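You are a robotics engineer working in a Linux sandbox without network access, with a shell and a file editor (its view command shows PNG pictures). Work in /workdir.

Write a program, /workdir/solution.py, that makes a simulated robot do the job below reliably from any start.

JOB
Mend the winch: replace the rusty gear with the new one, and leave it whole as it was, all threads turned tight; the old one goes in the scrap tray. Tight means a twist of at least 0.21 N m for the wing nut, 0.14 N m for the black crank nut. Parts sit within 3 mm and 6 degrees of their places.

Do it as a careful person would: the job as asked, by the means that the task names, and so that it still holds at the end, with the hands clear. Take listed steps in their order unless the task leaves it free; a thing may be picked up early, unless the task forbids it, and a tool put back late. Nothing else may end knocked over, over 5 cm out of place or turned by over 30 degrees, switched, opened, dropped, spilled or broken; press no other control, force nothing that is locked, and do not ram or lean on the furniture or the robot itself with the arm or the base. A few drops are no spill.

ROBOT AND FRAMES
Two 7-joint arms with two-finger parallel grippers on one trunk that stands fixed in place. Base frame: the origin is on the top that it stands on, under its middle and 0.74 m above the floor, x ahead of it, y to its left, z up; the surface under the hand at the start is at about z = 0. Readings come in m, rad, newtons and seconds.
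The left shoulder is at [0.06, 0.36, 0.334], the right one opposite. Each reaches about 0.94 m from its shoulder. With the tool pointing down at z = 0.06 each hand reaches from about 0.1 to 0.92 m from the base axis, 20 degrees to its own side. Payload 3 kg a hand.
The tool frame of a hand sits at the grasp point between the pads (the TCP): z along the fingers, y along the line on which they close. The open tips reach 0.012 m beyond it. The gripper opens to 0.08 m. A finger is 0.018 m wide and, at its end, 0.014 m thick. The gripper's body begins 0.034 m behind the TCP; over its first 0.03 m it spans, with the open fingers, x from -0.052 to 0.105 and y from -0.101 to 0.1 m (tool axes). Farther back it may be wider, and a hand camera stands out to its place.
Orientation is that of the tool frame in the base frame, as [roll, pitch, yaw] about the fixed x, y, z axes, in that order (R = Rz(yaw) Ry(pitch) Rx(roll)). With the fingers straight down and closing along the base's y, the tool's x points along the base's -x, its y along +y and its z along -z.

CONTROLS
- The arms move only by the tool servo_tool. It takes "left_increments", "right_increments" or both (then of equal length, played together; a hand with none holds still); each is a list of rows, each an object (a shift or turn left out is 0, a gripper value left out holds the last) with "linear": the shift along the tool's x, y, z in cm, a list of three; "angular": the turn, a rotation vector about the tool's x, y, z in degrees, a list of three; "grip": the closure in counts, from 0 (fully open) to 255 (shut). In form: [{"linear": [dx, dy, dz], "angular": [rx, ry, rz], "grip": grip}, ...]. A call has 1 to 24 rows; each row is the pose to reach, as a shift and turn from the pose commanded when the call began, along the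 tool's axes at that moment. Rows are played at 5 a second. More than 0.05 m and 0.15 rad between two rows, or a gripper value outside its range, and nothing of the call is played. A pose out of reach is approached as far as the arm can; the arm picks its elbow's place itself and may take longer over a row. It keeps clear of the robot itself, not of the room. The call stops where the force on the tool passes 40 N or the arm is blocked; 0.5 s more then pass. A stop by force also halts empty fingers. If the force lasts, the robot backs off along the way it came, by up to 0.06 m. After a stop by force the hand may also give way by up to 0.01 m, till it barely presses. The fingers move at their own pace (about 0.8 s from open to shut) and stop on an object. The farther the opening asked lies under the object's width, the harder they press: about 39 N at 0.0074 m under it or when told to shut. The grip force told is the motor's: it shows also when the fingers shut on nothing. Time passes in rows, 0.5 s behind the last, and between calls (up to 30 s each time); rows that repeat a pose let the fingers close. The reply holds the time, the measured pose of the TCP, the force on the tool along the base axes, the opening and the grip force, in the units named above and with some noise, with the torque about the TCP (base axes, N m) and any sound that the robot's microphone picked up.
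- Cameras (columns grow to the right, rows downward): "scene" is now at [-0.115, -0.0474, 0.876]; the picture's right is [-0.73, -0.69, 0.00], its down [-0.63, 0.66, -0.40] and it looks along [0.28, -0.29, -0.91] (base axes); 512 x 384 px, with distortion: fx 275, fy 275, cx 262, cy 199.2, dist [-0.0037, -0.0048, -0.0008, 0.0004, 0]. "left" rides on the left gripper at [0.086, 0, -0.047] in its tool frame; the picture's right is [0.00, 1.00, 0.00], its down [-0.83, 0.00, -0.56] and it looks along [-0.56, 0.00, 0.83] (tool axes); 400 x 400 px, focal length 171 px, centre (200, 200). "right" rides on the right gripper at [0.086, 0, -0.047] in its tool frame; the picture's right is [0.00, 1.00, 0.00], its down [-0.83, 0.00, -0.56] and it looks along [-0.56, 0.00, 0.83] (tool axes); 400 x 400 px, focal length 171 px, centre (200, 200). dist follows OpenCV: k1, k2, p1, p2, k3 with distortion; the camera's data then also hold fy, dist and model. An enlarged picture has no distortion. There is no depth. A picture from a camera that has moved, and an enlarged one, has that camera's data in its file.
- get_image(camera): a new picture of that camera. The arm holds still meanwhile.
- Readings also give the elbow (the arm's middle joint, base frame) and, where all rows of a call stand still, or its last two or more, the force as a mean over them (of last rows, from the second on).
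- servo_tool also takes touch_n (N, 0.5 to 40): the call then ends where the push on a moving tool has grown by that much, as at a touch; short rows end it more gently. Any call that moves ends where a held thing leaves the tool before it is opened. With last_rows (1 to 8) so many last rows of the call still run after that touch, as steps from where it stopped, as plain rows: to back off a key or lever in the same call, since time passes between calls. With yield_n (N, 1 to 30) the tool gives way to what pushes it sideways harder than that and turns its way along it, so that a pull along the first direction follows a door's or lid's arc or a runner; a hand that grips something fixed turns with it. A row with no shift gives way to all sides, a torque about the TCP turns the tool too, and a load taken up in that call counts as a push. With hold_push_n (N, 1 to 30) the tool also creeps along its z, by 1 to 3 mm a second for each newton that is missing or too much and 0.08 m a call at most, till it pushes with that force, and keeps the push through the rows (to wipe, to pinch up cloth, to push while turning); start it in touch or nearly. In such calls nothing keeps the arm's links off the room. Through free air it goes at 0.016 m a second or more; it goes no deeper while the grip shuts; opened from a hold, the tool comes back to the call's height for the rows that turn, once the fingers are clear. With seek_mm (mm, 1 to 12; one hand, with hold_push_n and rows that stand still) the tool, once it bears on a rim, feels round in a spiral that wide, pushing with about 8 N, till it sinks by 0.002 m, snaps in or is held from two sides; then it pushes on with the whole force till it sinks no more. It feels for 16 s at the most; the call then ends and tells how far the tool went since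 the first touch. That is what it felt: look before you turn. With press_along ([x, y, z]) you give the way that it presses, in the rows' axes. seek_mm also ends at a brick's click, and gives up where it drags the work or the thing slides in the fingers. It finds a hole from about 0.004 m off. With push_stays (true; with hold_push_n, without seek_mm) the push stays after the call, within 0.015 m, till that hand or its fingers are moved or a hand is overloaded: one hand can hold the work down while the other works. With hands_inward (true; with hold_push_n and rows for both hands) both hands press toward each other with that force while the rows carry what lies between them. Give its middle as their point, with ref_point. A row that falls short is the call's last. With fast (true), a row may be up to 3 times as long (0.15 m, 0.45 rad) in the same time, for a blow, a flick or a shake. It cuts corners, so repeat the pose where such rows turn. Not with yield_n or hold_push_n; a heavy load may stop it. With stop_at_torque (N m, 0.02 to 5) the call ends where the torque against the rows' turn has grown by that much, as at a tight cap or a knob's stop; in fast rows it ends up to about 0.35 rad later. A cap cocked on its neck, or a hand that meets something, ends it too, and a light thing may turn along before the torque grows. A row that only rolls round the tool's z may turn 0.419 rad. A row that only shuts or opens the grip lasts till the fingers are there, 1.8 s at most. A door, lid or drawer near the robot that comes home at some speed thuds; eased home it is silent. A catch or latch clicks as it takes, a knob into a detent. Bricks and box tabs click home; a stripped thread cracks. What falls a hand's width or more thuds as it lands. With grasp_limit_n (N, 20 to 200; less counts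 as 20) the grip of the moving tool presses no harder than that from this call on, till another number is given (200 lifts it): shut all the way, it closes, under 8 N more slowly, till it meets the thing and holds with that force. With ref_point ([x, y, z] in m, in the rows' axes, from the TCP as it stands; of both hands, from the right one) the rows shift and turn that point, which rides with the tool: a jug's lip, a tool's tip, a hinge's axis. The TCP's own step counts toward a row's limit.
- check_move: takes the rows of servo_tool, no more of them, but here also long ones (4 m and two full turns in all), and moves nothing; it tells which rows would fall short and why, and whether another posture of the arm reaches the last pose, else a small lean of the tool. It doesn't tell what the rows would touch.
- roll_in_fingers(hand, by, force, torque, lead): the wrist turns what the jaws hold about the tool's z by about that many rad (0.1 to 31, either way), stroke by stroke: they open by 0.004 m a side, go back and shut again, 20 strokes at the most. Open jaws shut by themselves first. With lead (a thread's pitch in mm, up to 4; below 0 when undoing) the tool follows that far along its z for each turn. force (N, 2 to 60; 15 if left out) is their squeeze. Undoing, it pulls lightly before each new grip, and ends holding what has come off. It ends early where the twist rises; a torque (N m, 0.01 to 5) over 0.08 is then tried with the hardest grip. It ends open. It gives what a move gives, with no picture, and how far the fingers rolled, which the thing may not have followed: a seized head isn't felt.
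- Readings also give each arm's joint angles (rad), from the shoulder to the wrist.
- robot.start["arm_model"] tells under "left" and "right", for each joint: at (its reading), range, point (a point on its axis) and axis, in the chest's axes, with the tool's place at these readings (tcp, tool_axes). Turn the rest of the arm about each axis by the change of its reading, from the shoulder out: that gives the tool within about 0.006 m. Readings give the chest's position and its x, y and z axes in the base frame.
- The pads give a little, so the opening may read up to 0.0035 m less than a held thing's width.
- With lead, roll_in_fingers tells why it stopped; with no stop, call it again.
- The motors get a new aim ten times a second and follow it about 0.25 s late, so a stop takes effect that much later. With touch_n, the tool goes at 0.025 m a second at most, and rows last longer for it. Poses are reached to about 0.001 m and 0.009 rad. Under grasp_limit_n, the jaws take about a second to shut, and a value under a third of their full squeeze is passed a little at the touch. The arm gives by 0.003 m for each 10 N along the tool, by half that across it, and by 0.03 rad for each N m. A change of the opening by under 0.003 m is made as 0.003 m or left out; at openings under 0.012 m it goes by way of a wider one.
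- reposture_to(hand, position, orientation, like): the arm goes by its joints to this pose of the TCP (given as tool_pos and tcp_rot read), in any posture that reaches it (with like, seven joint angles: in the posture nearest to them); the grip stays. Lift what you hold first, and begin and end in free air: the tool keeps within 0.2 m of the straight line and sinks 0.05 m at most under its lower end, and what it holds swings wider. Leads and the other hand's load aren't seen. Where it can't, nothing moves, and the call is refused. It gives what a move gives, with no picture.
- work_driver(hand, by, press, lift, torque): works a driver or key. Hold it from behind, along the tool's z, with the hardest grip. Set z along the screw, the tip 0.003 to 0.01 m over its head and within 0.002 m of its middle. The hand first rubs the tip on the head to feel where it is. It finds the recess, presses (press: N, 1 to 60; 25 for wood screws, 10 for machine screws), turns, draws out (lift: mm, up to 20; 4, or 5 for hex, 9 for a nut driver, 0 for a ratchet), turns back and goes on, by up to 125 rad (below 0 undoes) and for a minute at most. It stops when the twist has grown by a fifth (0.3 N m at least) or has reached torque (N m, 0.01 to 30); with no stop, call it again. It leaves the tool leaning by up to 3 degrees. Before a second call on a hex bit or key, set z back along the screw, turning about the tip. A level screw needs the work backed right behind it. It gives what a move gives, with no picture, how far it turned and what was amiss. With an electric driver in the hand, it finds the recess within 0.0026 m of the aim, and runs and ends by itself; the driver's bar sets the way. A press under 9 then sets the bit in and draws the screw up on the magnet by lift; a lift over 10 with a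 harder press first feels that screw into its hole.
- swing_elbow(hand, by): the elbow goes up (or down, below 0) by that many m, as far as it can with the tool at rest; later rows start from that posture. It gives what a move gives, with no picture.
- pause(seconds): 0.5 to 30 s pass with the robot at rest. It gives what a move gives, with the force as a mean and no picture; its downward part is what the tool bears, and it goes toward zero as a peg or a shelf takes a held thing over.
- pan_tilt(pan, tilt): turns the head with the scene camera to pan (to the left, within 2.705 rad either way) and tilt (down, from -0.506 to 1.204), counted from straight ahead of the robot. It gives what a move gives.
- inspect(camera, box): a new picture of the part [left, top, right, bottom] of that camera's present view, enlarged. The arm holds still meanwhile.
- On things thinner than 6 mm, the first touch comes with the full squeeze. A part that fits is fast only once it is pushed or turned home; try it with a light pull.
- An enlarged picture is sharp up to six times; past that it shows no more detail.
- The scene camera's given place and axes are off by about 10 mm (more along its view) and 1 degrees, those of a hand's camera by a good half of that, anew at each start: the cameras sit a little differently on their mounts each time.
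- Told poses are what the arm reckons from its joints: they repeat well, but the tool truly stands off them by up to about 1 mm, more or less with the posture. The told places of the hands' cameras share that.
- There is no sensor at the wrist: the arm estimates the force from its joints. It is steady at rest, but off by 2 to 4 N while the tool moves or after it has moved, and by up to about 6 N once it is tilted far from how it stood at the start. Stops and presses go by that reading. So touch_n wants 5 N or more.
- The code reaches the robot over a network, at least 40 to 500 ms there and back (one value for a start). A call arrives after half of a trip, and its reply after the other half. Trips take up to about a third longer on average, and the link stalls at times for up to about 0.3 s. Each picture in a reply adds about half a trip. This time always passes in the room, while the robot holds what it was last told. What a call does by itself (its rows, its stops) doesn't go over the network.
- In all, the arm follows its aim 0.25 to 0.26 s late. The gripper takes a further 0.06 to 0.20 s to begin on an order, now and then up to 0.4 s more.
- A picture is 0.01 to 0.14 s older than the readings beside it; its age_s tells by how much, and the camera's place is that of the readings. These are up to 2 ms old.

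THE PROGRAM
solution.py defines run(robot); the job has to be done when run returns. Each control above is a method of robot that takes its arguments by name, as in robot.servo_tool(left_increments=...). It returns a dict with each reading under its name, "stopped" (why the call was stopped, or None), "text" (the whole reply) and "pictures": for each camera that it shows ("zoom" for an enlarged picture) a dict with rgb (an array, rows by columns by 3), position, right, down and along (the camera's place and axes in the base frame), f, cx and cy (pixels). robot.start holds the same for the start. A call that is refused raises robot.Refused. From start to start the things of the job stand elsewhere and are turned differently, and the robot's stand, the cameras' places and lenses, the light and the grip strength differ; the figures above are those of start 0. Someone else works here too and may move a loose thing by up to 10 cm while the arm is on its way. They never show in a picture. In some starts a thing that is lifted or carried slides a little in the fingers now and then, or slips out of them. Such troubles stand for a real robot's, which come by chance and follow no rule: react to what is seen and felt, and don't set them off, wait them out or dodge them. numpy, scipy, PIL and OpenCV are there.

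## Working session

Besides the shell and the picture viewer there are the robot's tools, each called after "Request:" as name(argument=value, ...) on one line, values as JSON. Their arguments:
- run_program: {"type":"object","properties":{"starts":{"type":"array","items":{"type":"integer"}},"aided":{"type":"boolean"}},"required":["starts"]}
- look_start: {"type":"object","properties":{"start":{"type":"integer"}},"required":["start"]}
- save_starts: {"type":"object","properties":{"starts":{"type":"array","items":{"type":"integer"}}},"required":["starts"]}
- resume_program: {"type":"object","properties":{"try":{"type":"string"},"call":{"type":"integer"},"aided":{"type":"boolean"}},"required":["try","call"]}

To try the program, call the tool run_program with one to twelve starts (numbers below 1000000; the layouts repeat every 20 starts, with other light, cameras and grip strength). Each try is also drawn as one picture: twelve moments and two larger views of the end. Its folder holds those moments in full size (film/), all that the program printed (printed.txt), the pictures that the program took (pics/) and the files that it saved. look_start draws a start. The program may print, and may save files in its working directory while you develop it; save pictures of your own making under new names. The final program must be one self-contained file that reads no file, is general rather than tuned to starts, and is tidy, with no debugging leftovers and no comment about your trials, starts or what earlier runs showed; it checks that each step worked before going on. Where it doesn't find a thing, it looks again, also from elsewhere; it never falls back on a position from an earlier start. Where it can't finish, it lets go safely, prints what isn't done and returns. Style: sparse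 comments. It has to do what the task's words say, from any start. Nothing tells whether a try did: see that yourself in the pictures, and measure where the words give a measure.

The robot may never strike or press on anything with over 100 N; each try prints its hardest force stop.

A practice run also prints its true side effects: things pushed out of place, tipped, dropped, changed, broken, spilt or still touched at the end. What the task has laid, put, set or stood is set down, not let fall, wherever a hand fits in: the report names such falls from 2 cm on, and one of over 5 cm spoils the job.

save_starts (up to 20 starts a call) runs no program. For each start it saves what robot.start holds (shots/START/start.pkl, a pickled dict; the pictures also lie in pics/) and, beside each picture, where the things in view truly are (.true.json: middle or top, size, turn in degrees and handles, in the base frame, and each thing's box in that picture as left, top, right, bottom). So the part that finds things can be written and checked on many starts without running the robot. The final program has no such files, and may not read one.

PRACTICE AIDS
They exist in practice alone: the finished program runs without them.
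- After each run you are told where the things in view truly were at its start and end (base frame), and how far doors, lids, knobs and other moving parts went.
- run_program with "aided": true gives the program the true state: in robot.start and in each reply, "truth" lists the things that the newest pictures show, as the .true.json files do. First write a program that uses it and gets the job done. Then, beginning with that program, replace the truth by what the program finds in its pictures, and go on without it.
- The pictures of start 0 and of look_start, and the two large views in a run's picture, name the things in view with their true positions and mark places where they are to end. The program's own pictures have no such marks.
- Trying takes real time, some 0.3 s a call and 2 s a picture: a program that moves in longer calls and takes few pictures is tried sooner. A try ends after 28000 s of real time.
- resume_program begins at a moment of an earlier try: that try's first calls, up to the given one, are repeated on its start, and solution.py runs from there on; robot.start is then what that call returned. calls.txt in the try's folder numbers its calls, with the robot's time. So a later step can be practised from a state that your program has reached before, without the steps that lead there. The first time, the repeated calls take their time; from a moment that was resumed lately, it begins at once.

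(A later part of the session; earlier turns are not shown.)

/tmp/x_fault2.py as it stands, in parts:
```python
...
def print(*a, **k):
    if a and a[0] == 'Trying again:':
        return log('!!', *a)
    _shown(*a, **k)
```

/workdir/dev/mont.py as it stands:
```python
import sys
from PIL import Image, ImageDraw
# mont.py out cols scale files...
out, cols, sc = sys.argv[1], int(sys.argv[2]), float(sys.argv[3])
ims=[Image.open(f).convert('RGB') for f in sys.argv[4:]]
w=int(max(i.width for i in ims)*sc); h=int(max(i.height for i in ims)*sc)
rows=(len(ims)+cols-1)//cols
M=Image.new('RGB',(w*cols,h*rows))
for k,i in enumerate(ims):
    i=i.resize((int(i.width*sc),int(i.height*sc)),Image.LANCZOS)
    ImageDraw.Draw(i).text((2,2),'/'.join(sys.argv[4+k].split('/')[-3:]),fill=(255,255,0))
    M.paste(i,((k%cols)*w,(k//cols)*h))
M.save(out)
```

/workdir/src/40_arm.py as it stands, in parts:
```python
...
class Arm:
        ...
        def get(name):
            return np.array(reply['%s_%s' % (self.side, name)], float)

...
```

```bash
cd /workdir && cat src/40_arm.py; cat dev/resume.py; cat dev/log.py; cat dev/late.sh; cat dev/build.sh; cat /tmp/ed.py
```

```text
FLIP = pose(R=np.diag([-1.0, 1.0, -1.0]))
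HIGH = 0.33  # the fingers pass over everything on the bench
WRIST = 2.0  # how far the wrist is turned from its middle, rad
# The hand's hull in the tool's axes: its bar, the pieces before and behind that, and the camera; then the wrist.
STRIPS = ((np.linspace(-0.022, 0.022, 5), 0.1, -0.031), ((-0.033, 0.033), 0.1, -0.075), ((-0.03, 0.03), 0.09, -0.098),
          ((-0.053, -0.038), 0.04, -0.042), ((0.05,), 0.025, -0.065), ((0.07, 0.088, 0.106), 0.025, -0.048))
BODY = np.array([[x, y, z] for xs, half, z in STRIPS for x in xs for y in np.linspace(-half, half, round(half / 0.00625) + 1)]
                + [p for z in np.arange(0.065, 0.29, 0.022) for p in np.clip(z / 2, 0.055, 0.075) * circle(16) - z * Z])


class Setback(Exception):
    """A step went wrong in a way that a new look and try may mend."""


class Stuck(Exception):
    """The job can't go on."""


class NoWay(Stuck):
    """No move was found for what is wanted."""


def hand(p, yaw):
    return level(p, yaw) @ FLIP


def leaning(yaw, tilt, shallow):
    """The hand leaning on the origin, its tips as low as if it stood upright; if shallow, they reach less far past it."""
    sine = math.sin(tilt)
    shift = [-0.012 * sine * abs(sine) * shallow, 0, 0.012 * (1 - math.cos(tilt)) - 0.009 * abs(sine)]
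    return hand(0 * Z, yaw) @ pose(shift, turn(tilt * Y))


def hand_yaw(T):
    return np.arctan2(-T[..., 1, 0] - T[..., 0, 1], T[..., 1, 1] - T[..., 0, 0])


def fingertips(width):
    return np.array([[x, side * (width / 2 + y), z] for x in (-0.009, 0.009) for side in (-1, 1)
                     for y, z in ((0, 0.012), (0.014, 0.012), (0.025, -0.018))])


def caution(shift, z):
    """The least number of rows for a shift that ends at that height: among the things the hand goes slowly."""
    return max(norm(shift[:2]) / 0.015 * (z < 0.13), -shift[2] / 0.008 * (z < 0.22))


class Arm:
    def __init__(self, robot, side):
        self.robot, self.side = robot, side
        self.sign = 1 if side == 'right' else -1
        self.shoulder = np.array(robot.start['arm_model'][side]['point'][0]) * [1, 1, 0]
        self.read(robot.start)
        self.goal = self.at
        picture = robot.start['pictures'][side]
        self.mount = Mount(picture, self.at)
        self.lens = picture['f'], picture['cx']
        self.home = self.station(0.34, -0.15)
        self.held, self.held_width = None, 0.0  # the part in the fingers
        self.bumps, self.hampered = 0, False

    def read(self, reply):
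        def get(name):
            return np.array(reply['%s_%s' % (self.side, name)], float)

        self.at = pose(get('tool_pos'), Rotation.from_euler('xyz', get('tcp_rot')).as_matrix())
        self.force, self.twist = get('ft_force'), get('wrist_torque')[2]
        self.width, self.joints = float(get('width')), get('joint angles')
        return reply

    def radius(self, p):
        return np.linalg.norm((p - self.shoulder)[..., :2], axis=-1)

    def bearing(self, p):
        return np.arctan2(p[..., 1] - self.shoulder[1], p[..., 0] - self.shoulder[0])

    def inward(self, T):
        return self.sign * self.bearing(T[:3, 3])

    def around(self, radius, bearing, z):
        return self.shoulder + [radius * math.cos(bearing), radius * math.sin(bearing), z]

    def middle(self, p):
        """The yaw at which the wrist is in the middle of its range."""
        return self.bearing(p) + self.sign * PI / 4

    def wrist(self, T):
        return wrap(hand_yaw(T) - self.middle(T[..., :3, 3]))

    def over(self, p, wrist=0.0):
        return hand(p, self.middle(p) + wrist)

    def station(self, radius, inward):
        return self.over(self.around(radius, self.sign * inward, HIGH))

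    def crowding(self, p):
        """How far (m) places lie outside the zone in which this hand works with ease."""
        other = np.linalg.norm((p - self.shoulder * [1, -1, 0])[..., :2], axis=-1)
        gaps = 0.31 - self.radius(p), self.radius(p) - 0.74, 0.265 - other, 0.2 - np.linalg.norm(p[..., :2], axis=-1)
        return np.maximum(gaps, 0).sum(0)

    def strain(self, T):
        """How hard poses are for the arm. A leaning hand bends the wrist, and rolls it if it leans aside."""
        p, way = T[..., :3, 3], T[..., :3, 2]
        out = unit((p - self.shoulder) * [1, 1, 0])
        bend = 1.85 * (self.radius(p) - 0.33) + 3 * (p[..., 2] - 0.03) - 1.6 * (way * out).sum(-1)
        aside = np.cross(out, way)[..., 2]
        wrist = abs(self.wrist(T) + 0.7 * np.arctan2(aside, np.maximum(bend, 0.2)))
        rim = (T[..., :2, :] @ np.array([[0, 0.1, -0.04, 1], [0, -0.1, -0.04, 1], [0.1, 0, -0.05, 1]]).T).swapaxes(-1, -2)
        column = np.linalg.norm(np.stack([rim[..., 0], abs(rim[..., 1])], -1) - abs(self.shoulder[:2]), axis=-1).min(-1)
        excess = np.maximum([0.2 * (wrist - WRIST), 0.15 * (0.6 * abs(aside) - bend - 0.2), 3 * (0.115 - column)], 0)
        return self.crowding(p - 0.2 * way) + excess.sum(0)

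    def rows(self, poses, widths=None):
        rows, last = [], np.zeros(3)
        for k, T in enumerate(poses):
            step = inverse(self.goal) @ T
            vector = turn_vector(step[:3, :3])
            if norm(last) > 2 and vector @ last < 0:
                vector = vector - 2 * PI * unit(vector)
            last = vector
            rows.append({'linear': (step[:3, 3] * 100).tolist(), 'angular': np.degrees(vector).tolist()})
            if widths and widths.get(k) is not None:
                rows[-1]['grip'] = int(round(np.clip(255 * (1 - widths[k] / 0.08), 0, 255)))
        return {self.side + '_increments': rows}

    def reaches(self, poses):
        return 'fall short' not in self.robot.check_move(**self.rows(poses))['text']

    def play(self, poses, widths=None, **options):
        """One call of up to 24 poses; widths maps a row to the opening asked there. Tells why it stopped."""
        start = self.goal
        stopped = self.read(self.robot.servo_tool(**self.rows(poses, widths), **options))['stopped']
        self.goal = self.at if stopped else poses[-1]
        if stopped and "row's line" in stopped:
            way = unit(poses[-1][:3, 3] - start[:3, 3])
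            self.goal = moved(poses[-1], way * (way @ (self.at[:3, 3] - poses[-1][:3, 3])))
        if self.held and self.width < 0.4 * self.held_width:
            part, self.held = self.held, None
            part.pose, part.lost = self.at @ part.in_hand, True
            raise Setback('the %s slipped out of the fingers' % part.name)
        return stopped

    def line(self, start, end, count=40):
        """Poses on a straight way that keeps off the shoulder and never winds the wrist past its stops."""
        a, b = start[:3, 3], end[:3, 3]
        wrists = [self.wrist(T) for T in (start, end)]
        leans = [turn_vector(hand(0 * Z, hand_yaw(T))[:3, :3].T @ T[:3, :3]) for T in (start, end)]
        length, poses = norm((b - a)[:2]), []
        for t in np.linspace(0, 1, count + 1):
            p = a + t * (b - a)
            nearest = min(self.radius(a) + t * length / 2, self.radius(b) + (1 - t) * length / 2, 0.32)
            p = self.around(max(self.radius(p), nearest), self.bearing(p), p[2])
            wrist, tilt = (first + t * (last - first) for first, last in (wrists, leans))
            poses.append(self.over(p, wrist) @ pose(R=turn(tilt)))
        return np.array(poses)

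    def follow(self, poses, step=0.03, swing=0.13, width=None, **options):
        """Plays a way, cut into rows of that length; tells why it stopped."""
        poses = [self.goal] + list(poses)
        moves = [(b[:3, 3] - a[:3, 3], turn_vector(b[:3, :3] @ a[:3, :3].T)) for a, b in zip(poses, poses[1:])]
        cost = np.cumsum([0] + [max(norm(shift) / step, norm(vector) / swing, caution(shift, T[2, 3]), 1e-6)
                                for (shift, vector), T in zip(moves, poses[1:])])
        count, rows = math.ceil(cost[-1]), []
        for place in np.interp(np.arange(1, count + 1) / count * cost[-1], cost, range(len(cost))):
            k = min(int(place), len(moves) - 1)
            shift, vector = ((place - k) * part for part in moves[k])
            rows.append(pose(poses[k][:3, 3] + shift, turn(vector) @ poses[k][:3, :3]))
        for k in range(0, count, 24):
            stopped = self.play(rows[k:k + 24], {0: width}, **options)
            if stopped:
                return stopped
        return None

    def miss(self, target):
        return mismatch(target, self.at)

    def resting(self):
        return self.miss(self.home) < 0.02

    def run_through(self, poses, within=0.003, **options):
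        """A way through free air that has to arrive; else the hand goes back."""
        start = self.goal
        if self.follow(poses, **options):
            self.bumps += 1
            raise (Setback if self.bumps < 5 else Stuck)('the %s arm met something on its way' % self.side)
        for _ in range(2):
            if within < self.miss(poses[-1]) < 0.03:
                self.goal = self.at
                self.follow(poses[-1:])
        if self.miss(poses[-1]) > 0.003:
            self.goal = self.at
        if self.miss(poses[-1]) > within:
            self.follow([start, *poses[:np.argmin([self.miss(T) for T in poses])]][::-1])
            self.goal, self.hampered = self.at, True
            raise Setback('the %s arm fell short' % self.side)

    def move(self, target, within=0.003, **options):
        self.run_through(self.line(self.goal, target), within, **options)

    def rise(self, z):
        if self.goal[2, 3] < z - 0.01:
            self.straighten()
        if self.goal[2, 3] < z - 0.001:
            self.run_through([moved(self.goal, (z - self.goal[2, 3]) * Z)], 0.01)

    def retreat(self, z):
        """Goes up as far toward that height as the arm can, and from there upright to where it moves freely."""
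        self.straighten()
        self.follow([moved(self.goal, (z - self.goal[2, 3]) * Z)])
        self.goal, p = self.at, self.at[:3, 3]
        self.move(self.over(self.around(np.clip(self.radius(p), 0.28, 0.76), self.bearing(p), z), self.wrist(self.at)), 0.01)

    def lower(self, target, force=6):
        """Goes slowly down until the push grows by force; tells how far over the target it ended."""
        self.goal = moved(self.goal, (self.at - self.goal)[2, 3] * Z)
        if not self.follow([moved(target, max((self.goal - target)[2, 3] - 0.003, 0) * Z), target], 0.0035, touch_n=force):
            self.goal = moved(target, (self.at - target)[:3, 3] * [1, 1, 0])  # a slow descent shows the aim's drift
        return (self.at - target)[2, 3]

    def pull(self, height, force):
        """Goes slowly up; tells whether nothing held the hand back."""
        target = moved(self.goal, height * Z)
        return not self.follow([target], 0.005, touch_n=force) and self.force[2] > -force

    def jaws(self, width):
        self.play([self.goal], {0: width})

    def grips(self, width):
        """Tells whether the shut fingers have something of up to that width between them."""
        self.held_width = self.width
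        return 0.001 < self.width < width + 0.0035

    def let_go(self, gap):
        part, self.held = self.held, None
        if part:
            part.pose = self.at @ part.in_hand
        self.jaws(self.width + gap)

    def rest(self):
        self.read(self.robot.pause(seconds=0.5))

    def swing(self, by):
        self.read(self.robot.swing_elbow(hand=self.side, by=by))

    def straighten(self):
        """Brings an elbow that has drifted sideways back up; a shoulder at its stop is eased off it first."""
        if abs(math.sin(self.joints[1]) * math.sin(self.joints[2])) > 0.18 and not self.twisted():
            if abs(self.joints[0]) > 2.8:
                self.follow([moved(self.goal, 0.004 * unit((self.goal[:3, 3] - self.shoulder) * [1, 1, 0]))])
            self.swing(0.2)

    def twisted(self):
        """Tells whether the shoulder has wound half round, which swings the elbow wide on the way outward."""
        return abs(self.joints[2]) > 1.7

    def unfold(self):
        """Goes by the joints to an easy posture high up, if the elbow has swung so far aside that it hampers the arm."""
        hampered, self.hampered = self.hampered, False
        if hampered and abs(math.sin(self.joints[1]) * math.sin(self.joints[2])) > 0.4:
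            self.follow([moved(self.goal, (HIGH - self.goal[2, 3]) * Z)])
            T = self.station(0.4, np.clip(self.inward(self.at), 0, 0.9))
            angles = Rotation.from_matrix(T[:3, :3]).as_euler('xyz').tolist()
            easy = [self.inward(T), -0.5, 0, 2.5, 0, 1.1, -PI / 4]
            self.read(self.robot.reposture_to(hand=self.side, position=T[:3, 3].tolist(), orientation=angles, like=easy))
            self.goal = self.at

    def look(self, points=None, margin=0.01):
        """A picture from the hand, enlarged round the points."""
        self.rest()
        if points is None:
            return View(self.robot.get_image(camera=self.side)['pictures'][self.side], self.mount, self.width, self.at[:3, 3])
        f, half = self.lens
        c = apply(inverse(self.at @ self.mount.true()), points)
        depth = np.maximum(c[:, 2:], 0.03)
        uv, pad = f * c[:, :2] / depth + half, f * margin / depth
        low, high = (uv - pad).min(0).clip(0, 2 * half), (uv + pad).max(0).clip(0, 2 * half)
        size = int(np.clip((high - low).max(), half / 3, 2 * half))
        corner = ((low + high - size) / 2).clip(0, 2 * half - size).astype(int)
        reply = self.robot.inspect(camera=self.side, box=corner.tolist() + (corner + size).tolist())
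        return View(reply['pictures']['zoom'], self.mount, self.width, self.at[:3, 3])
"""resume.py run step [extras...]: builds a solution that goes on from that step; prints the call to resume at."""
import sys, re, subprocess
run, step = sys.argv[1], int(sys.argv[2])
call = int(re.search(r'== step %d .*after call (\d+)' % step, open('/workdir/runs/%s/log.txt' % run).read())[1])
open('/tmp/resume_tail.py', 'w').write('\nRESUME = (%r, %d, %d)\n' % (open('/workdir/runs/%s/job%02d.bin' % (run, step), 'rb').read(), step, call))
subprocess.run(['/workdir/dev/build.sh', 'dev/log.py', '/tmp/resume_tail.py'] + sys.argv[3:])
print('resume', run, 'call', call)


# ---- development tail: logging and checkpoints ----
import pickle as _pickle, os as _os, traceback as _tb, time as _time
np.set_printoptions(precision=2, suppress=True, linewidth=220)
RESUME = None


class _Log:
    f = None
    calls = 0
    truth = {}
    pic = 0


def log(*a):
    if _Log.f is None:
        _Log.f = open('log.txt', 'w')
    print(*a, file=_Log.f, flush=True)


_print = print


def print(*a, **k):
    if 'file' not in k:
        log('!!', *a)
    _print(*a, **k)


def _pp(T):
    return '[%.1f %.1f %.1f] yaw %.1f lean %.1f' % (*(T[:3, 3] * 1000), math.degrees(heading(T)), math.degrees(lean(T)))


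class _Proxy:
    def __init__(self, robot):
        self._r, self.start, self.Refused = robot, robot.start, robot.Refused

    def __getattr__(self, name):
        def call(**kw):
            r = getattr(self._r, name)(**kw)
            _Log.calls += 1
            side = 'left' if 'left_increments' in kw or kw.get('hand') == 'left' or kw.get('camera') == 'left' else 'right' if name != 'pause' else _Log.side
            _Log.side = side
            opts = {k: (len(v) if k.endswith('increments') else round(v, 3) if isinstance(v, float) else v) for k, v in kw.items()}
            if name == 'pause' and not _Log.every:
                _Log.reply = r
                return r
            s = '  #%d %s %s' % (_Log.calls, name, ' '.join('%s=%s' % (k[:5], v) for k, v in opts.items()))
            if name == 'check_move':
                s += ' ' + r['text'][:160]
            elif side + '_tool_pos' in r and name not in ('inspect', 'get_image'):
                T = pose(r[side + '_tool_pos'], Rotation.from_euler('xyz', r[side + '_tcp_rot']).as_matrix())
                q = r[side + '_joint angles']
                s += ' t%.0f %s f%s tq %.2f w %.1f q3 %.2f q7 %.2f q2 %.2f ey %.2f' % (r['clock'], _pp(T @ FLIP), np.array(r[side + '_ft_force']).round(0), r[side + '_wrist_torque'][2], r[side + '_width'] * 1000, q[2], q[6], q[1], r[side + '_elbow'][1])
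                if r['stopped']:
                    s += ' STOP ' + r['stopped'].replace('the force on the tool changed by as much as was asked', 'touch').replace("the commanded pose now lies on the row's line, as far along as the tool got", 'line').replace('stopped in ', '')[:150]
                s += ''.join(' | ' + l for l in r['text'].split('\n') if not l.startswith(('left', 'right', 'chest', 'head', 'clock', 'stopped', 'truth', 'stops so far')) and l.strip())[:200]
            log(s)
            job = _Log.job
            for arm in job.arms if job and name == 'servo_tool' else ():
                if arm.held and arm.side == side:
                    want = T @ arm.held.in_hand
                    c = arm.held.shape.corners()
                    mid = apply(want, (c.min(0) + c.max(0)) / 2)
                    ts = [t for t in r.get('truth', []) if 'centre' in t and arm.held.name.split()[0] in t['name'] and arm.held.name.split()[-1] == t['name'].split()[-1]]
                    if ts:
                        t = min(ts, key=lambda t: norm(np.array(t['centre']) - mid))
                        d = T[:3, :3].T @ (np.array(t['centre']) - mid) * 1000
                        if norm(d) > 2.5 or abs(t['tilt'] - math.degrees(lean(want))) > 2:
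                            log('        SLID?', t['name'], d.round(1), 'tilt', t['tilt'], 'vs %.1f' % math.degrees(lean(want)))
            seen = {}
            for t in r.get('truth', []):
                if 'centre' in t and any(k in t['name'] for k in ('winch', 'gear', 'nut', 'tray')):
                    seen.setdefault(t['name'], []).append(t)
            for n, ts in seen.items():
                now = ' & '.join('%s y%s t%s z%s' % (t['centre'], t['yaw'], t['tilt'], t['foot_top_z'][0]) for t in ts)
                if now != _Log.truth.get(n) and (name != 'servo_tool' or r['stopped'] or _Log.every):
                    _Log.truth[n] = now
                    log('        T', n, now)
            return r
        return call


_Log.every, _Log.side, _Log.job = False, 'right', None
_match = match


def match(views, shape, poses, *a, **k):
    t = _time.time()
    T, q = _match(views, shape, poses, *a, **k)
    log('     match n%d %s q %.2f (%.1fs)' % (len(shape.edges), _pp(T), q, _time.time() - t))
    return T, q


_support = support


def support(views, shape, T, others=()):
    q = _support(views, shape, T, others)
    if __import__('sys')._getframe(1).f_code.co_name == 'trace_held':
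        log('     nominal q %.2f' % q, _pp(T))
    return q


_reconcile = reconcile


def reconcile(views, shape, poses):
    T = _reconcile(views, shape, poses)
    log('     reconciled', _pp(T), ['%.2f/%.2f' % (_support([v], shape, T), _support([v], v.fingers, v.tool)) for v in views])
    return T


def _trace(cls, name):
    inner = getattr(cls, name)

    def outer(self, *a, **k):
        log('   >', name, *[x.name if isinstance(x, Thing) else x.side if isinstance(x, Arm) else '%.4f' % x if isinstance(x, float) else '' for x in a])
        before = name == 'trace_held' and a[0].held.in_hand
        r = inner(self, *a, **k)
        if name == 'trace_held':
            h = inverse(a[0].held.in_hand) @ FLIP
            d = a[0].held.in_hand @ inverse(before)
            log('     hold', _pp(h), 'slid %s' % r, 'change', d[:3, 3] * 1000, np.degrees(turn_vector(d[:3, :3])), 'world', _pp(a[0].at @ a[0].held.in_hand))
        if name == 'twist':
            log('     twist %.2f at %.0f' % (r, math.degrees(a[0].undone)))
        if name == 'calibrate':
            log('     mount', self.arm.mount.error * 1000, _pp(self.winch.pose))
        if name == 'second_look':
            log('     second %.2f' % r[0], _pp(r[1]))
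        if name in ('choose', 'plan_slide'):
            log('     plan', r and (r[0].side, _pp(r[1] @ FLIP), _pp(r[2])))
        return r
    setattr(cls, name, outer)


for _n in 'choose plan_slide grasp lift set_down trace_held trace_fitted align slide_winch park find recover push_home calibrate twist start_thread on_seat guesses second_look start_over give_up drag draw_back'.split():
    if hasattr(Job, _n):
        _trace(Job, _n)
_do = Job.do


def _state(job):
    import copy
    robot = job.robot
    job.robot = job.arms[0].robot = job.arms[1].robot = None
    mod = __import__('sys').modules
    try:
        return _dump(job)
    finally:
        job.robot = job.arms[0].robot = job.arms[1].robot = robot


class _P(_pickle.Pickler):
    def persistent_id(self, o):
        if isinstance(o, type) and globals().get(o.__name__) is o and o.__name__ in ('Job', 'Arm', 'Mount', 'Bench', 'Shape', 'Thing', 'Part', 'Nut', 'CapNut', 'Winch'):
            return o.__name__


class _U(_pickle.Unpickler):
    def persistent_load(self, n):
        return globals()[n]


def _dump(o):
    import io, zlib
    b = io.BytesIO()
    _P(b).dump(o)
    return zlib.compress(b.getvalue())


def _logged_do(self, step, *parts):
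    _Log.step += 1
    _Log.job = self
    if _Log.step <= _Log.skip:
        return
    log('== step', _Log.step, step.__name__, *[p.name for p in parts], 'after call', _Log.calls)
    open('job%02d.bin' % _Log.step, 'wb').write(_state(self))
    return _do(self, step, *parts)


Job.do = _logged_do
_Log.step = _Log.skip = 0
_run, _init = run, Job.__init__


def _resumed_init(self, robot):
    import io, zlib
    self.__dict__.update(_U(io.BytesIO(zlib.decompress(RESUME[0]))).load().__dict__)
    self.robot = self.arms[0].robot = self.arms[1].robot = robot
    _Log.skip, _Log.calls = RESUME[1] - 1, RESUME[2]
    self.tray.__dict__.update({k: v for k, v in Thing('scrap tray', {'red': tray_shape()}, PI).__dict__.items() if k not in ('pose', 'lost')})
    self.winch.__dict__.update({k: v for k, v in Winch([]).__dict__.items() if k in ('pieces', 'colour', 'mark', 'frame')})
    for a, b in zip([self.old, self.new] + self.stack, [gear('rusty gear', 'rust'), gear('new gear', 'gold'), cover_plate(), wing_nut(-STUD), wing_nut(STUD), crank(), black_nut()]):
        a.__dict__.update({k: v for k, v in b.__dict__.items() if k not in ('pose', 'lost', 'seat', 'in_hand', 'undone')})
    self.winch.rebuild()
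    self.winch.faint, self.winch.stray, self.knob.__class__ = 0.0, False, CapNut
    for arm in self.arms:
        arm.bumps, arm.hampered = 0, False
    self.chance = np.random.default_rng(0)
    self.shunned, self.missed = [], []
    _Log.job = self


def run(robot):
    if RESUME:
        Job.__init__ = _resumed_init
    try:
        _run(_Proxy(robot))
    except Exception:
        log(_tb.format_exc())
        print(_tb.format_exc()[-600:])
    print('steps', _Log.step)
#!/bin/bash
# late.sh run step attr x y z yaw [extras]: resume build in which that part has just been lost there
cat > /tmp/x_l3.py <<F


def LATE(job):
    part = job.$3
    if part in job.winch.fitted:
        job.winch.give_up(part)
    if isinstance(part, Nut):
        part.undone = THREAD
    part.pose, part.lost = level([$4, $5, $6], math.radians($7)), True
    job.recover()
F
python3 /workdir/dev/resume.py $1 $2 /tmp/x_late.py /tmp/x_l3.py "${@:8}"
#!/bin/bash
# build.sh [extra files...]: src layers plus extras -> solution.py
cd /workdir; cat src/*.py "$@" > solution.py; python3 -m py_compile solution.py && wc -l solution.py
def sub(p, old, new, count=1):
    s=open(p).read()
    assert s.count(old)>=1, (p, old)
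    open(p,'w').write(s.replace(old,new,count))
def between(p, a, b, new):
    s=open(p).read(); i=s.index(a); j=s.index(b,i)
    open(p,'w').write(s[:i]+new+s[j:])
```

```bash
cd /workdir && cat > solution.py <<'E'
def run(robot):
    print(robot.start['text'])
    print(robot.start.get('stopped'))
    r = robot.get_image(camera='right')
    r = robot.get_image(camera='left')
    print(r['text'])
E
```

```text
(no output)
```

Request:
resume_program(try="118_start613", call=362)

```text
start 613: the program ran to its end; ended at 755 s after 2 calls; force stops 1, the hardest at 40 N; side effects: winch plate is still touched; picture: runs/119_start613/film.png
truly, at the start (base frame, m): winch frame middle [0.213, 0.085, 0.055], turned -80.0 degrees; new gear middle [0.339, 0.052, 0.044], turned -90.0 degrees; winch cover plate middle [0.213, 0.085, 0.06], turned -80.0 degrees; winch crank middle [0.253, 0.062, 0.106], turned -80.0 degrees; black crank nut middle [0.218, 0.056, 0.108], turned -80.0 degrees; winch scrap top [0.262, -0.136, 0.004], turned 72.0 degrees; leaflet middle [0.501, 0.188, 0.133], turned -89.0 degrees; oil can middle [0.63, 0.58, 0.093], turned -75.0 degrees; wire brush middle [0.62, -0.32, 0.02], turned -98.0 degrees
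truly, at the end (base frame, m): winch frame middle [0.211, 0.073, 0.055], turned -81.0 degrees; new gear middle [0.347, 0.048, 0.044], turned -91.0 degrees; winch cover plate middle [0.283, 0.0, 0.021], turned -114.0 degrees; winch crank middle [0.499, -0.178, 0.024], turned -119.0 degrees; wing nut middle [0.431, -0.279, 0.01], turned -120.0 degrees; black crank nut middle [0.29, 0.221, 0.008], turned -178.0 degrees; rusty gear middle [0.216, 0.044, 0.056], turned -80.0 degrees; winch scrap top [0.262, -0.137, 0.004], turned 72.0 degrees; scrap tray middle [0.262, -0.137, 0.018], turned 72.0 degrees; leaflet middle [0.501, 0.188, 0.133], turned -89.0 degrees; wire brush middle [0.62, -0.32, 0.02], turned -98.0 degrees
clock: 754.6
left_tool_pos: [0.2921, 0.0333, 0.0327]
left_tcp_rot: [-3.098, 0.253, 0.888]
left_ft_force: [1.3, -0.1, 4.1]
left_mean force: [0.83, -0.59, 5.1]
left_wrist_torque: [0.12, 0.04, -0.18]
left_width: 0.0491
left_grasp_force: 1.6
left_joint angles: [0.51, 0.351, 0.426, 2.648, 0.627, 0.195, -1.962]
left_elbow: [0.2, 0.2431, 0.6051]
right_tool_pos: [0.4061, -0.4125, 0.3293]
right_tcp_rot: [3.14, 0.003, -2.506]
right_ft_force: [1.3, -1.4, -0.9]
right_mean force: [1.39, -1.41, -0.62]
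right_wrist_torque: [0.19, 0.12, 0.08]
right_width: 0.0
right_grasp_force: 24.0
right_joint angles: [0.073, -0.635, -0.209, 2.667, -0.136, 1.103, -0.67]
right_elbow: [-0.0609, -0.386, 0.6362]
left joints allow a turn about the tool's z of: [2.967, -4.363]
chest position: [0.0, 0.0001, 0.3341]
chest axes: [[1.0, 0.0, 0.0], [0.0, 1.0, 0.0], [0.0, 0.0, 1.0]]
head pan, tilt: [-0.145, 1.096]
stops so far: 1, the hardest at 40 N
stopped in row 1 (left hand): the force on the tool passed its limit at 40 N (the readings are from after the stop); the commanded pose is now the measured one
stopped in row 1 (left hand): the force on the tool passed its limit at 40 N (the readings are from after the stop); the commanded pose is now the measured one
taken
```

```bash
cd /workdir && cp dev/final_g.py solution.py
```

```text
(no output)
```

```bash
cd /workdir && ls runs/119_start613/pics | tail -5; grep -h "servo_tool [a-z_]*=1 t.*STOP" runs/1[01]*/log.txt | cut -c1-260 | head -20; grep -n "def mismatch" -A4 src/10_geometry.py; grep -n "def plate_shape" -A14 src/20_shapes.py; P=runs/119_start613/pics; python dev/mont.py /tmp/m.png 3 1.1 $(ls $P/*left.png | tail -1) runs/118_start613/pics/396_zoom.png runs/118_start613/pics/358_zoom.png runs/118_start613/pics/344_zoom.png runs/118_start613/pics/383_zoom.png runs/118_start613/pics/404_zoom.png
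```

```text
409_right.json
409_right.png
410_left.json
410_left.png
  #461 servo_tool right=1 t942 [91.6 -682.1 44.0] yaw -8.6 lean 18.9 f[ 0.  1. -2.] tq 0.08 w 0.0 q3 0.55 q7 -0.34 q2 0.22 ey -0.50 STOP row 1 (right hand): the held thing left the tool; the commanded pose is now the measured one
  #1221 servo_tool right=1 t1922 [309.5 156.1 82.4] yaw 152.5 lean 0.3 f[ 0.  1. -2.] tq 0.31 w 9.5 q3 -0.20 q7 -1.66 q2 0.49 ey -0.15 STOP row 1 (right hand): the held thing left the tool; the commanded pose is now the measured one
  #591 servo_tool right=1 t1086 [278.7 172.2 82.4] yaw 143.9 lean 0.0 f[-0. -1. -0.] tq 0.04 w 13.9 q3 -0.15 q7 -1.43 q2 0.49 ey -0.15 STOP row 1 (right hand): the held thing left the tool; the commanded pose is now the measured one
  #685 servo_tool right=1 t1188 [297.5 25.3 82.4] yaw 138.4 lean 0.1 f[-0.  3.  0.] tq -0.01 w 11.9 q3 -0.45 q7 -1.64 q2 0.27 ey -0.20 STOP row 1 (right hand): the held thing left the tool; the commanded pose is now the measured one
  #673 servo_tool left_=1 touch=6 t1258 [251.7 -149.9 101.7] yaw -84.2 lean 0.1 f[1. 1. 0.] tq -0.02 w 32.3 q3 -0.25 q7 -0.38 q2 0.38 ey 0.17 STOP row 1 (left hand): touch; line
  #710 servo_tool left_=1 t1212 [215.9 -146.9 83.5] yaw -108.8 lean 0.3 f[-1.  2. -3.] tq 0.39 w 13.3 q3 0.65 q7 -0.24 q2 0.50 ey 0.20 STOP row 1 (left hand): the held thing left the tool; the commanded pose is now the measured one
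  #531 servo_tool left_=1 t945 [325.0 -45.3 82.1] yaw -92.1 lean 0.1 f[-0.  2. -0.] tq 1.07 w 12.9 q3 0.53 q7 -0.31 q2 0.36 ey 0.25 STOP row 1 (left hand): the held thing left the tool; the commanded pose is now the measured one
  #551 servo_tool left_=1 t967 [325.2 -45.5 82.2] yaw -103.8 lean 0.1 f[ 0.  1. -0.] tq 0.85 w 12.7 q3 0.57 q7 -0.49 q2 0.37 ey 0.26 STOP row 1 (left hand): the held thing left the tool; the commanded pose is now the measured one
  #556 servo_tool left_=1 t972 [325.1 -45.3 82.1] yaw -106.6 lean 0.1 f[ 2.  0. -1.] tq 0.85 w 12.5 q3 0.58 q7 -0.53 q2 0.37 ey 0.26 STOP row 1 (left hand): the held thing left the tool; the commanded pose is now the measured one
  #561 servo_tool left_=1 t978 [325.1 -45.0 82.1] yaw -109.4 lean 0.1 f[ 2.  0. -1.] tq 0.81 w 12.5 q3 0.59 q7 -0.58 q2 0.37 ey 0.26 STOP row 1 (left hand): the held thing left the tool; the commanded pose is now the measured one
  #566 servo_tool left_=1 t984 [325.2 -45.1 82.0] yaw -112.5 lean 0.2 f[ 2. -1. -1.] tq 0.88 w 12.7 q3 0.60 q7 -0.63 q2 0.38 ey 0.26 STOP row 1 (left hand): the held thing left the tool; the commanded pose is now the measured one
  #571 servo_tool left_=1 t990 [325.3 -45.1 81.9] yaw -113.9 lean 0.1 f[ 0. -0. -1.] tq 0.76 w 12.2 q3 0.60 q7 -0.65 q2 0.38 ey 0.26 STOP row 1 (left hand): the held thing left the tool; the commanded pose is now the measured one
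  #652 servo_tool left_=1 t1150 [213.9 -149.4 82.0] yaw -73.8 lean 0.2 f[ 1. -0. -0.] tq 0.55 w 13.7 q3 -0.08 q7 -0.05 q2 0.39 ey 0.17 STOP row 1 (left hand): the held thing left the tool; the commanded pose is now the measured one
  #727 servo_tool left_=1 t1230 [214.1 -149.1 82.1] yaw -114.8 lean 0.3 f[ 1. -1. -2.] tq 1.08 w 12.9 q3 0.09 q7 -0.69 q2 0.39 ey 0.18 STOP row 1 (left hand): the held thing left the tool; the commanded pose is now the measured one
  #537 servo_tool left_=1 t992 [209.6 -104.7 82.2] yaw -93.1 lean 0.1 f[-1.  3. -1.] tq 0.53 w 13.0 q3 0.56 q7 -0.04 q2 0.37 ey 0.22 STOP row 1 (left hand): the held thing left the tool; the commanded pose is now the measured one
  #557 servo_tool left_=1 t1015 [209.5 -105.4 82.0] yaw -104.5 lean 0.3 f[-2.  3.  1.] tq 0.49 w 13.2 q3 0.60 q7 -0.22 q2 0.39 ey 0.22 STOP row 1 (left hand): the held thing left the tool; the commanded pose is now the measured one
  #567 servo_tool right=1 t1074 [340.7 -218.9 81.5] yaw 78.1 lean 0.0 f[ 0.  1. -2.] tq 0.59 w 13.2 q3 -1.28 q7 -0.70 q2 -0.06 ey -0.35 STOP row 1 (right hand): the held thing left the tool; the commanded pose is now the measured one
  #572 servo_tool right=1 t1081 [340.9 -219.7 82.3] yaw 76.8 lean 0.1 f[ 0. -2.  1.] tq 0.68 w 12.6 q3 -1.26 q7 -0.67 q2 -0.06 ey -0.35 STOP row 1 (right hand): the held thing left the tool; the commanded pose is now the measured one
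  #677 servo_tool right=1 t1308 [405.2 76.0 81.6] yaw 98.3 lean 0.3 f[ 0.  1. -0.] tq 0.91 w 13.0 q3 -0.57 q7 -1.17 q2 0.53 ey -0.14 STOP row 1 (right hand): the held thing left the tool; the commanded pose is now the measured one
  #688 servo_tool right=1 t1408 [203.0 -12.6 82.4] yaw 128.4 lean 0.2 f[ 2. -1. -1.] tq 0.35 w 13.0 q3 -0.72 q7 -1.29 q2 0.14 ey -0.24 STOP row 1 (right hand): the held thing left the tool; the commanded pose is now the measured one
71:def mismatch(a, b):
72-    """How far two poses are apart, in m."""
73-    off = inverse(a) @ b
74-    return max(norm(off[:3, 3]), 0.08 * norm(turn_vector(off[:3, :3])))
75-
24:def plate_shape():
25-    s = Shape().box(-0.092, 0.092, -0.023, 0.023, 0, 0.004)
26-    s.box(-0.0498, 0.0498, 0.0234, 0.0258, 0, 0.0116).box(-0.0498, 0.0498, -0.0258, -0.0234, 0, 0.0116)
27-    for x, radius in ((-STUD, 0.0033), (STUD, 0.0033), (DRUM, 0.0049), (SPINDLE, 0.0117)):
28-        s.ring(x, 0, radius, 0.004).ring(x, 0, radius, 0, -Z)
29-    return s
30-
31-
32-def gear_shape():
33-    s = Shape(0.0015).cylinder(0, 0, 0.0135, 0, 0.012, '').cylinder(0, 0, 0.011, 0.012, 0.0715)
34-    s.prism(hexagon(0.0085), 0.0715, 0.087, 'top sides')
35-    return s.ring(0, 0, 0.005, 0.087).ring(0, 0, 0.005, 0, -Z)
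36-
37-
38-def knob_shape():
```

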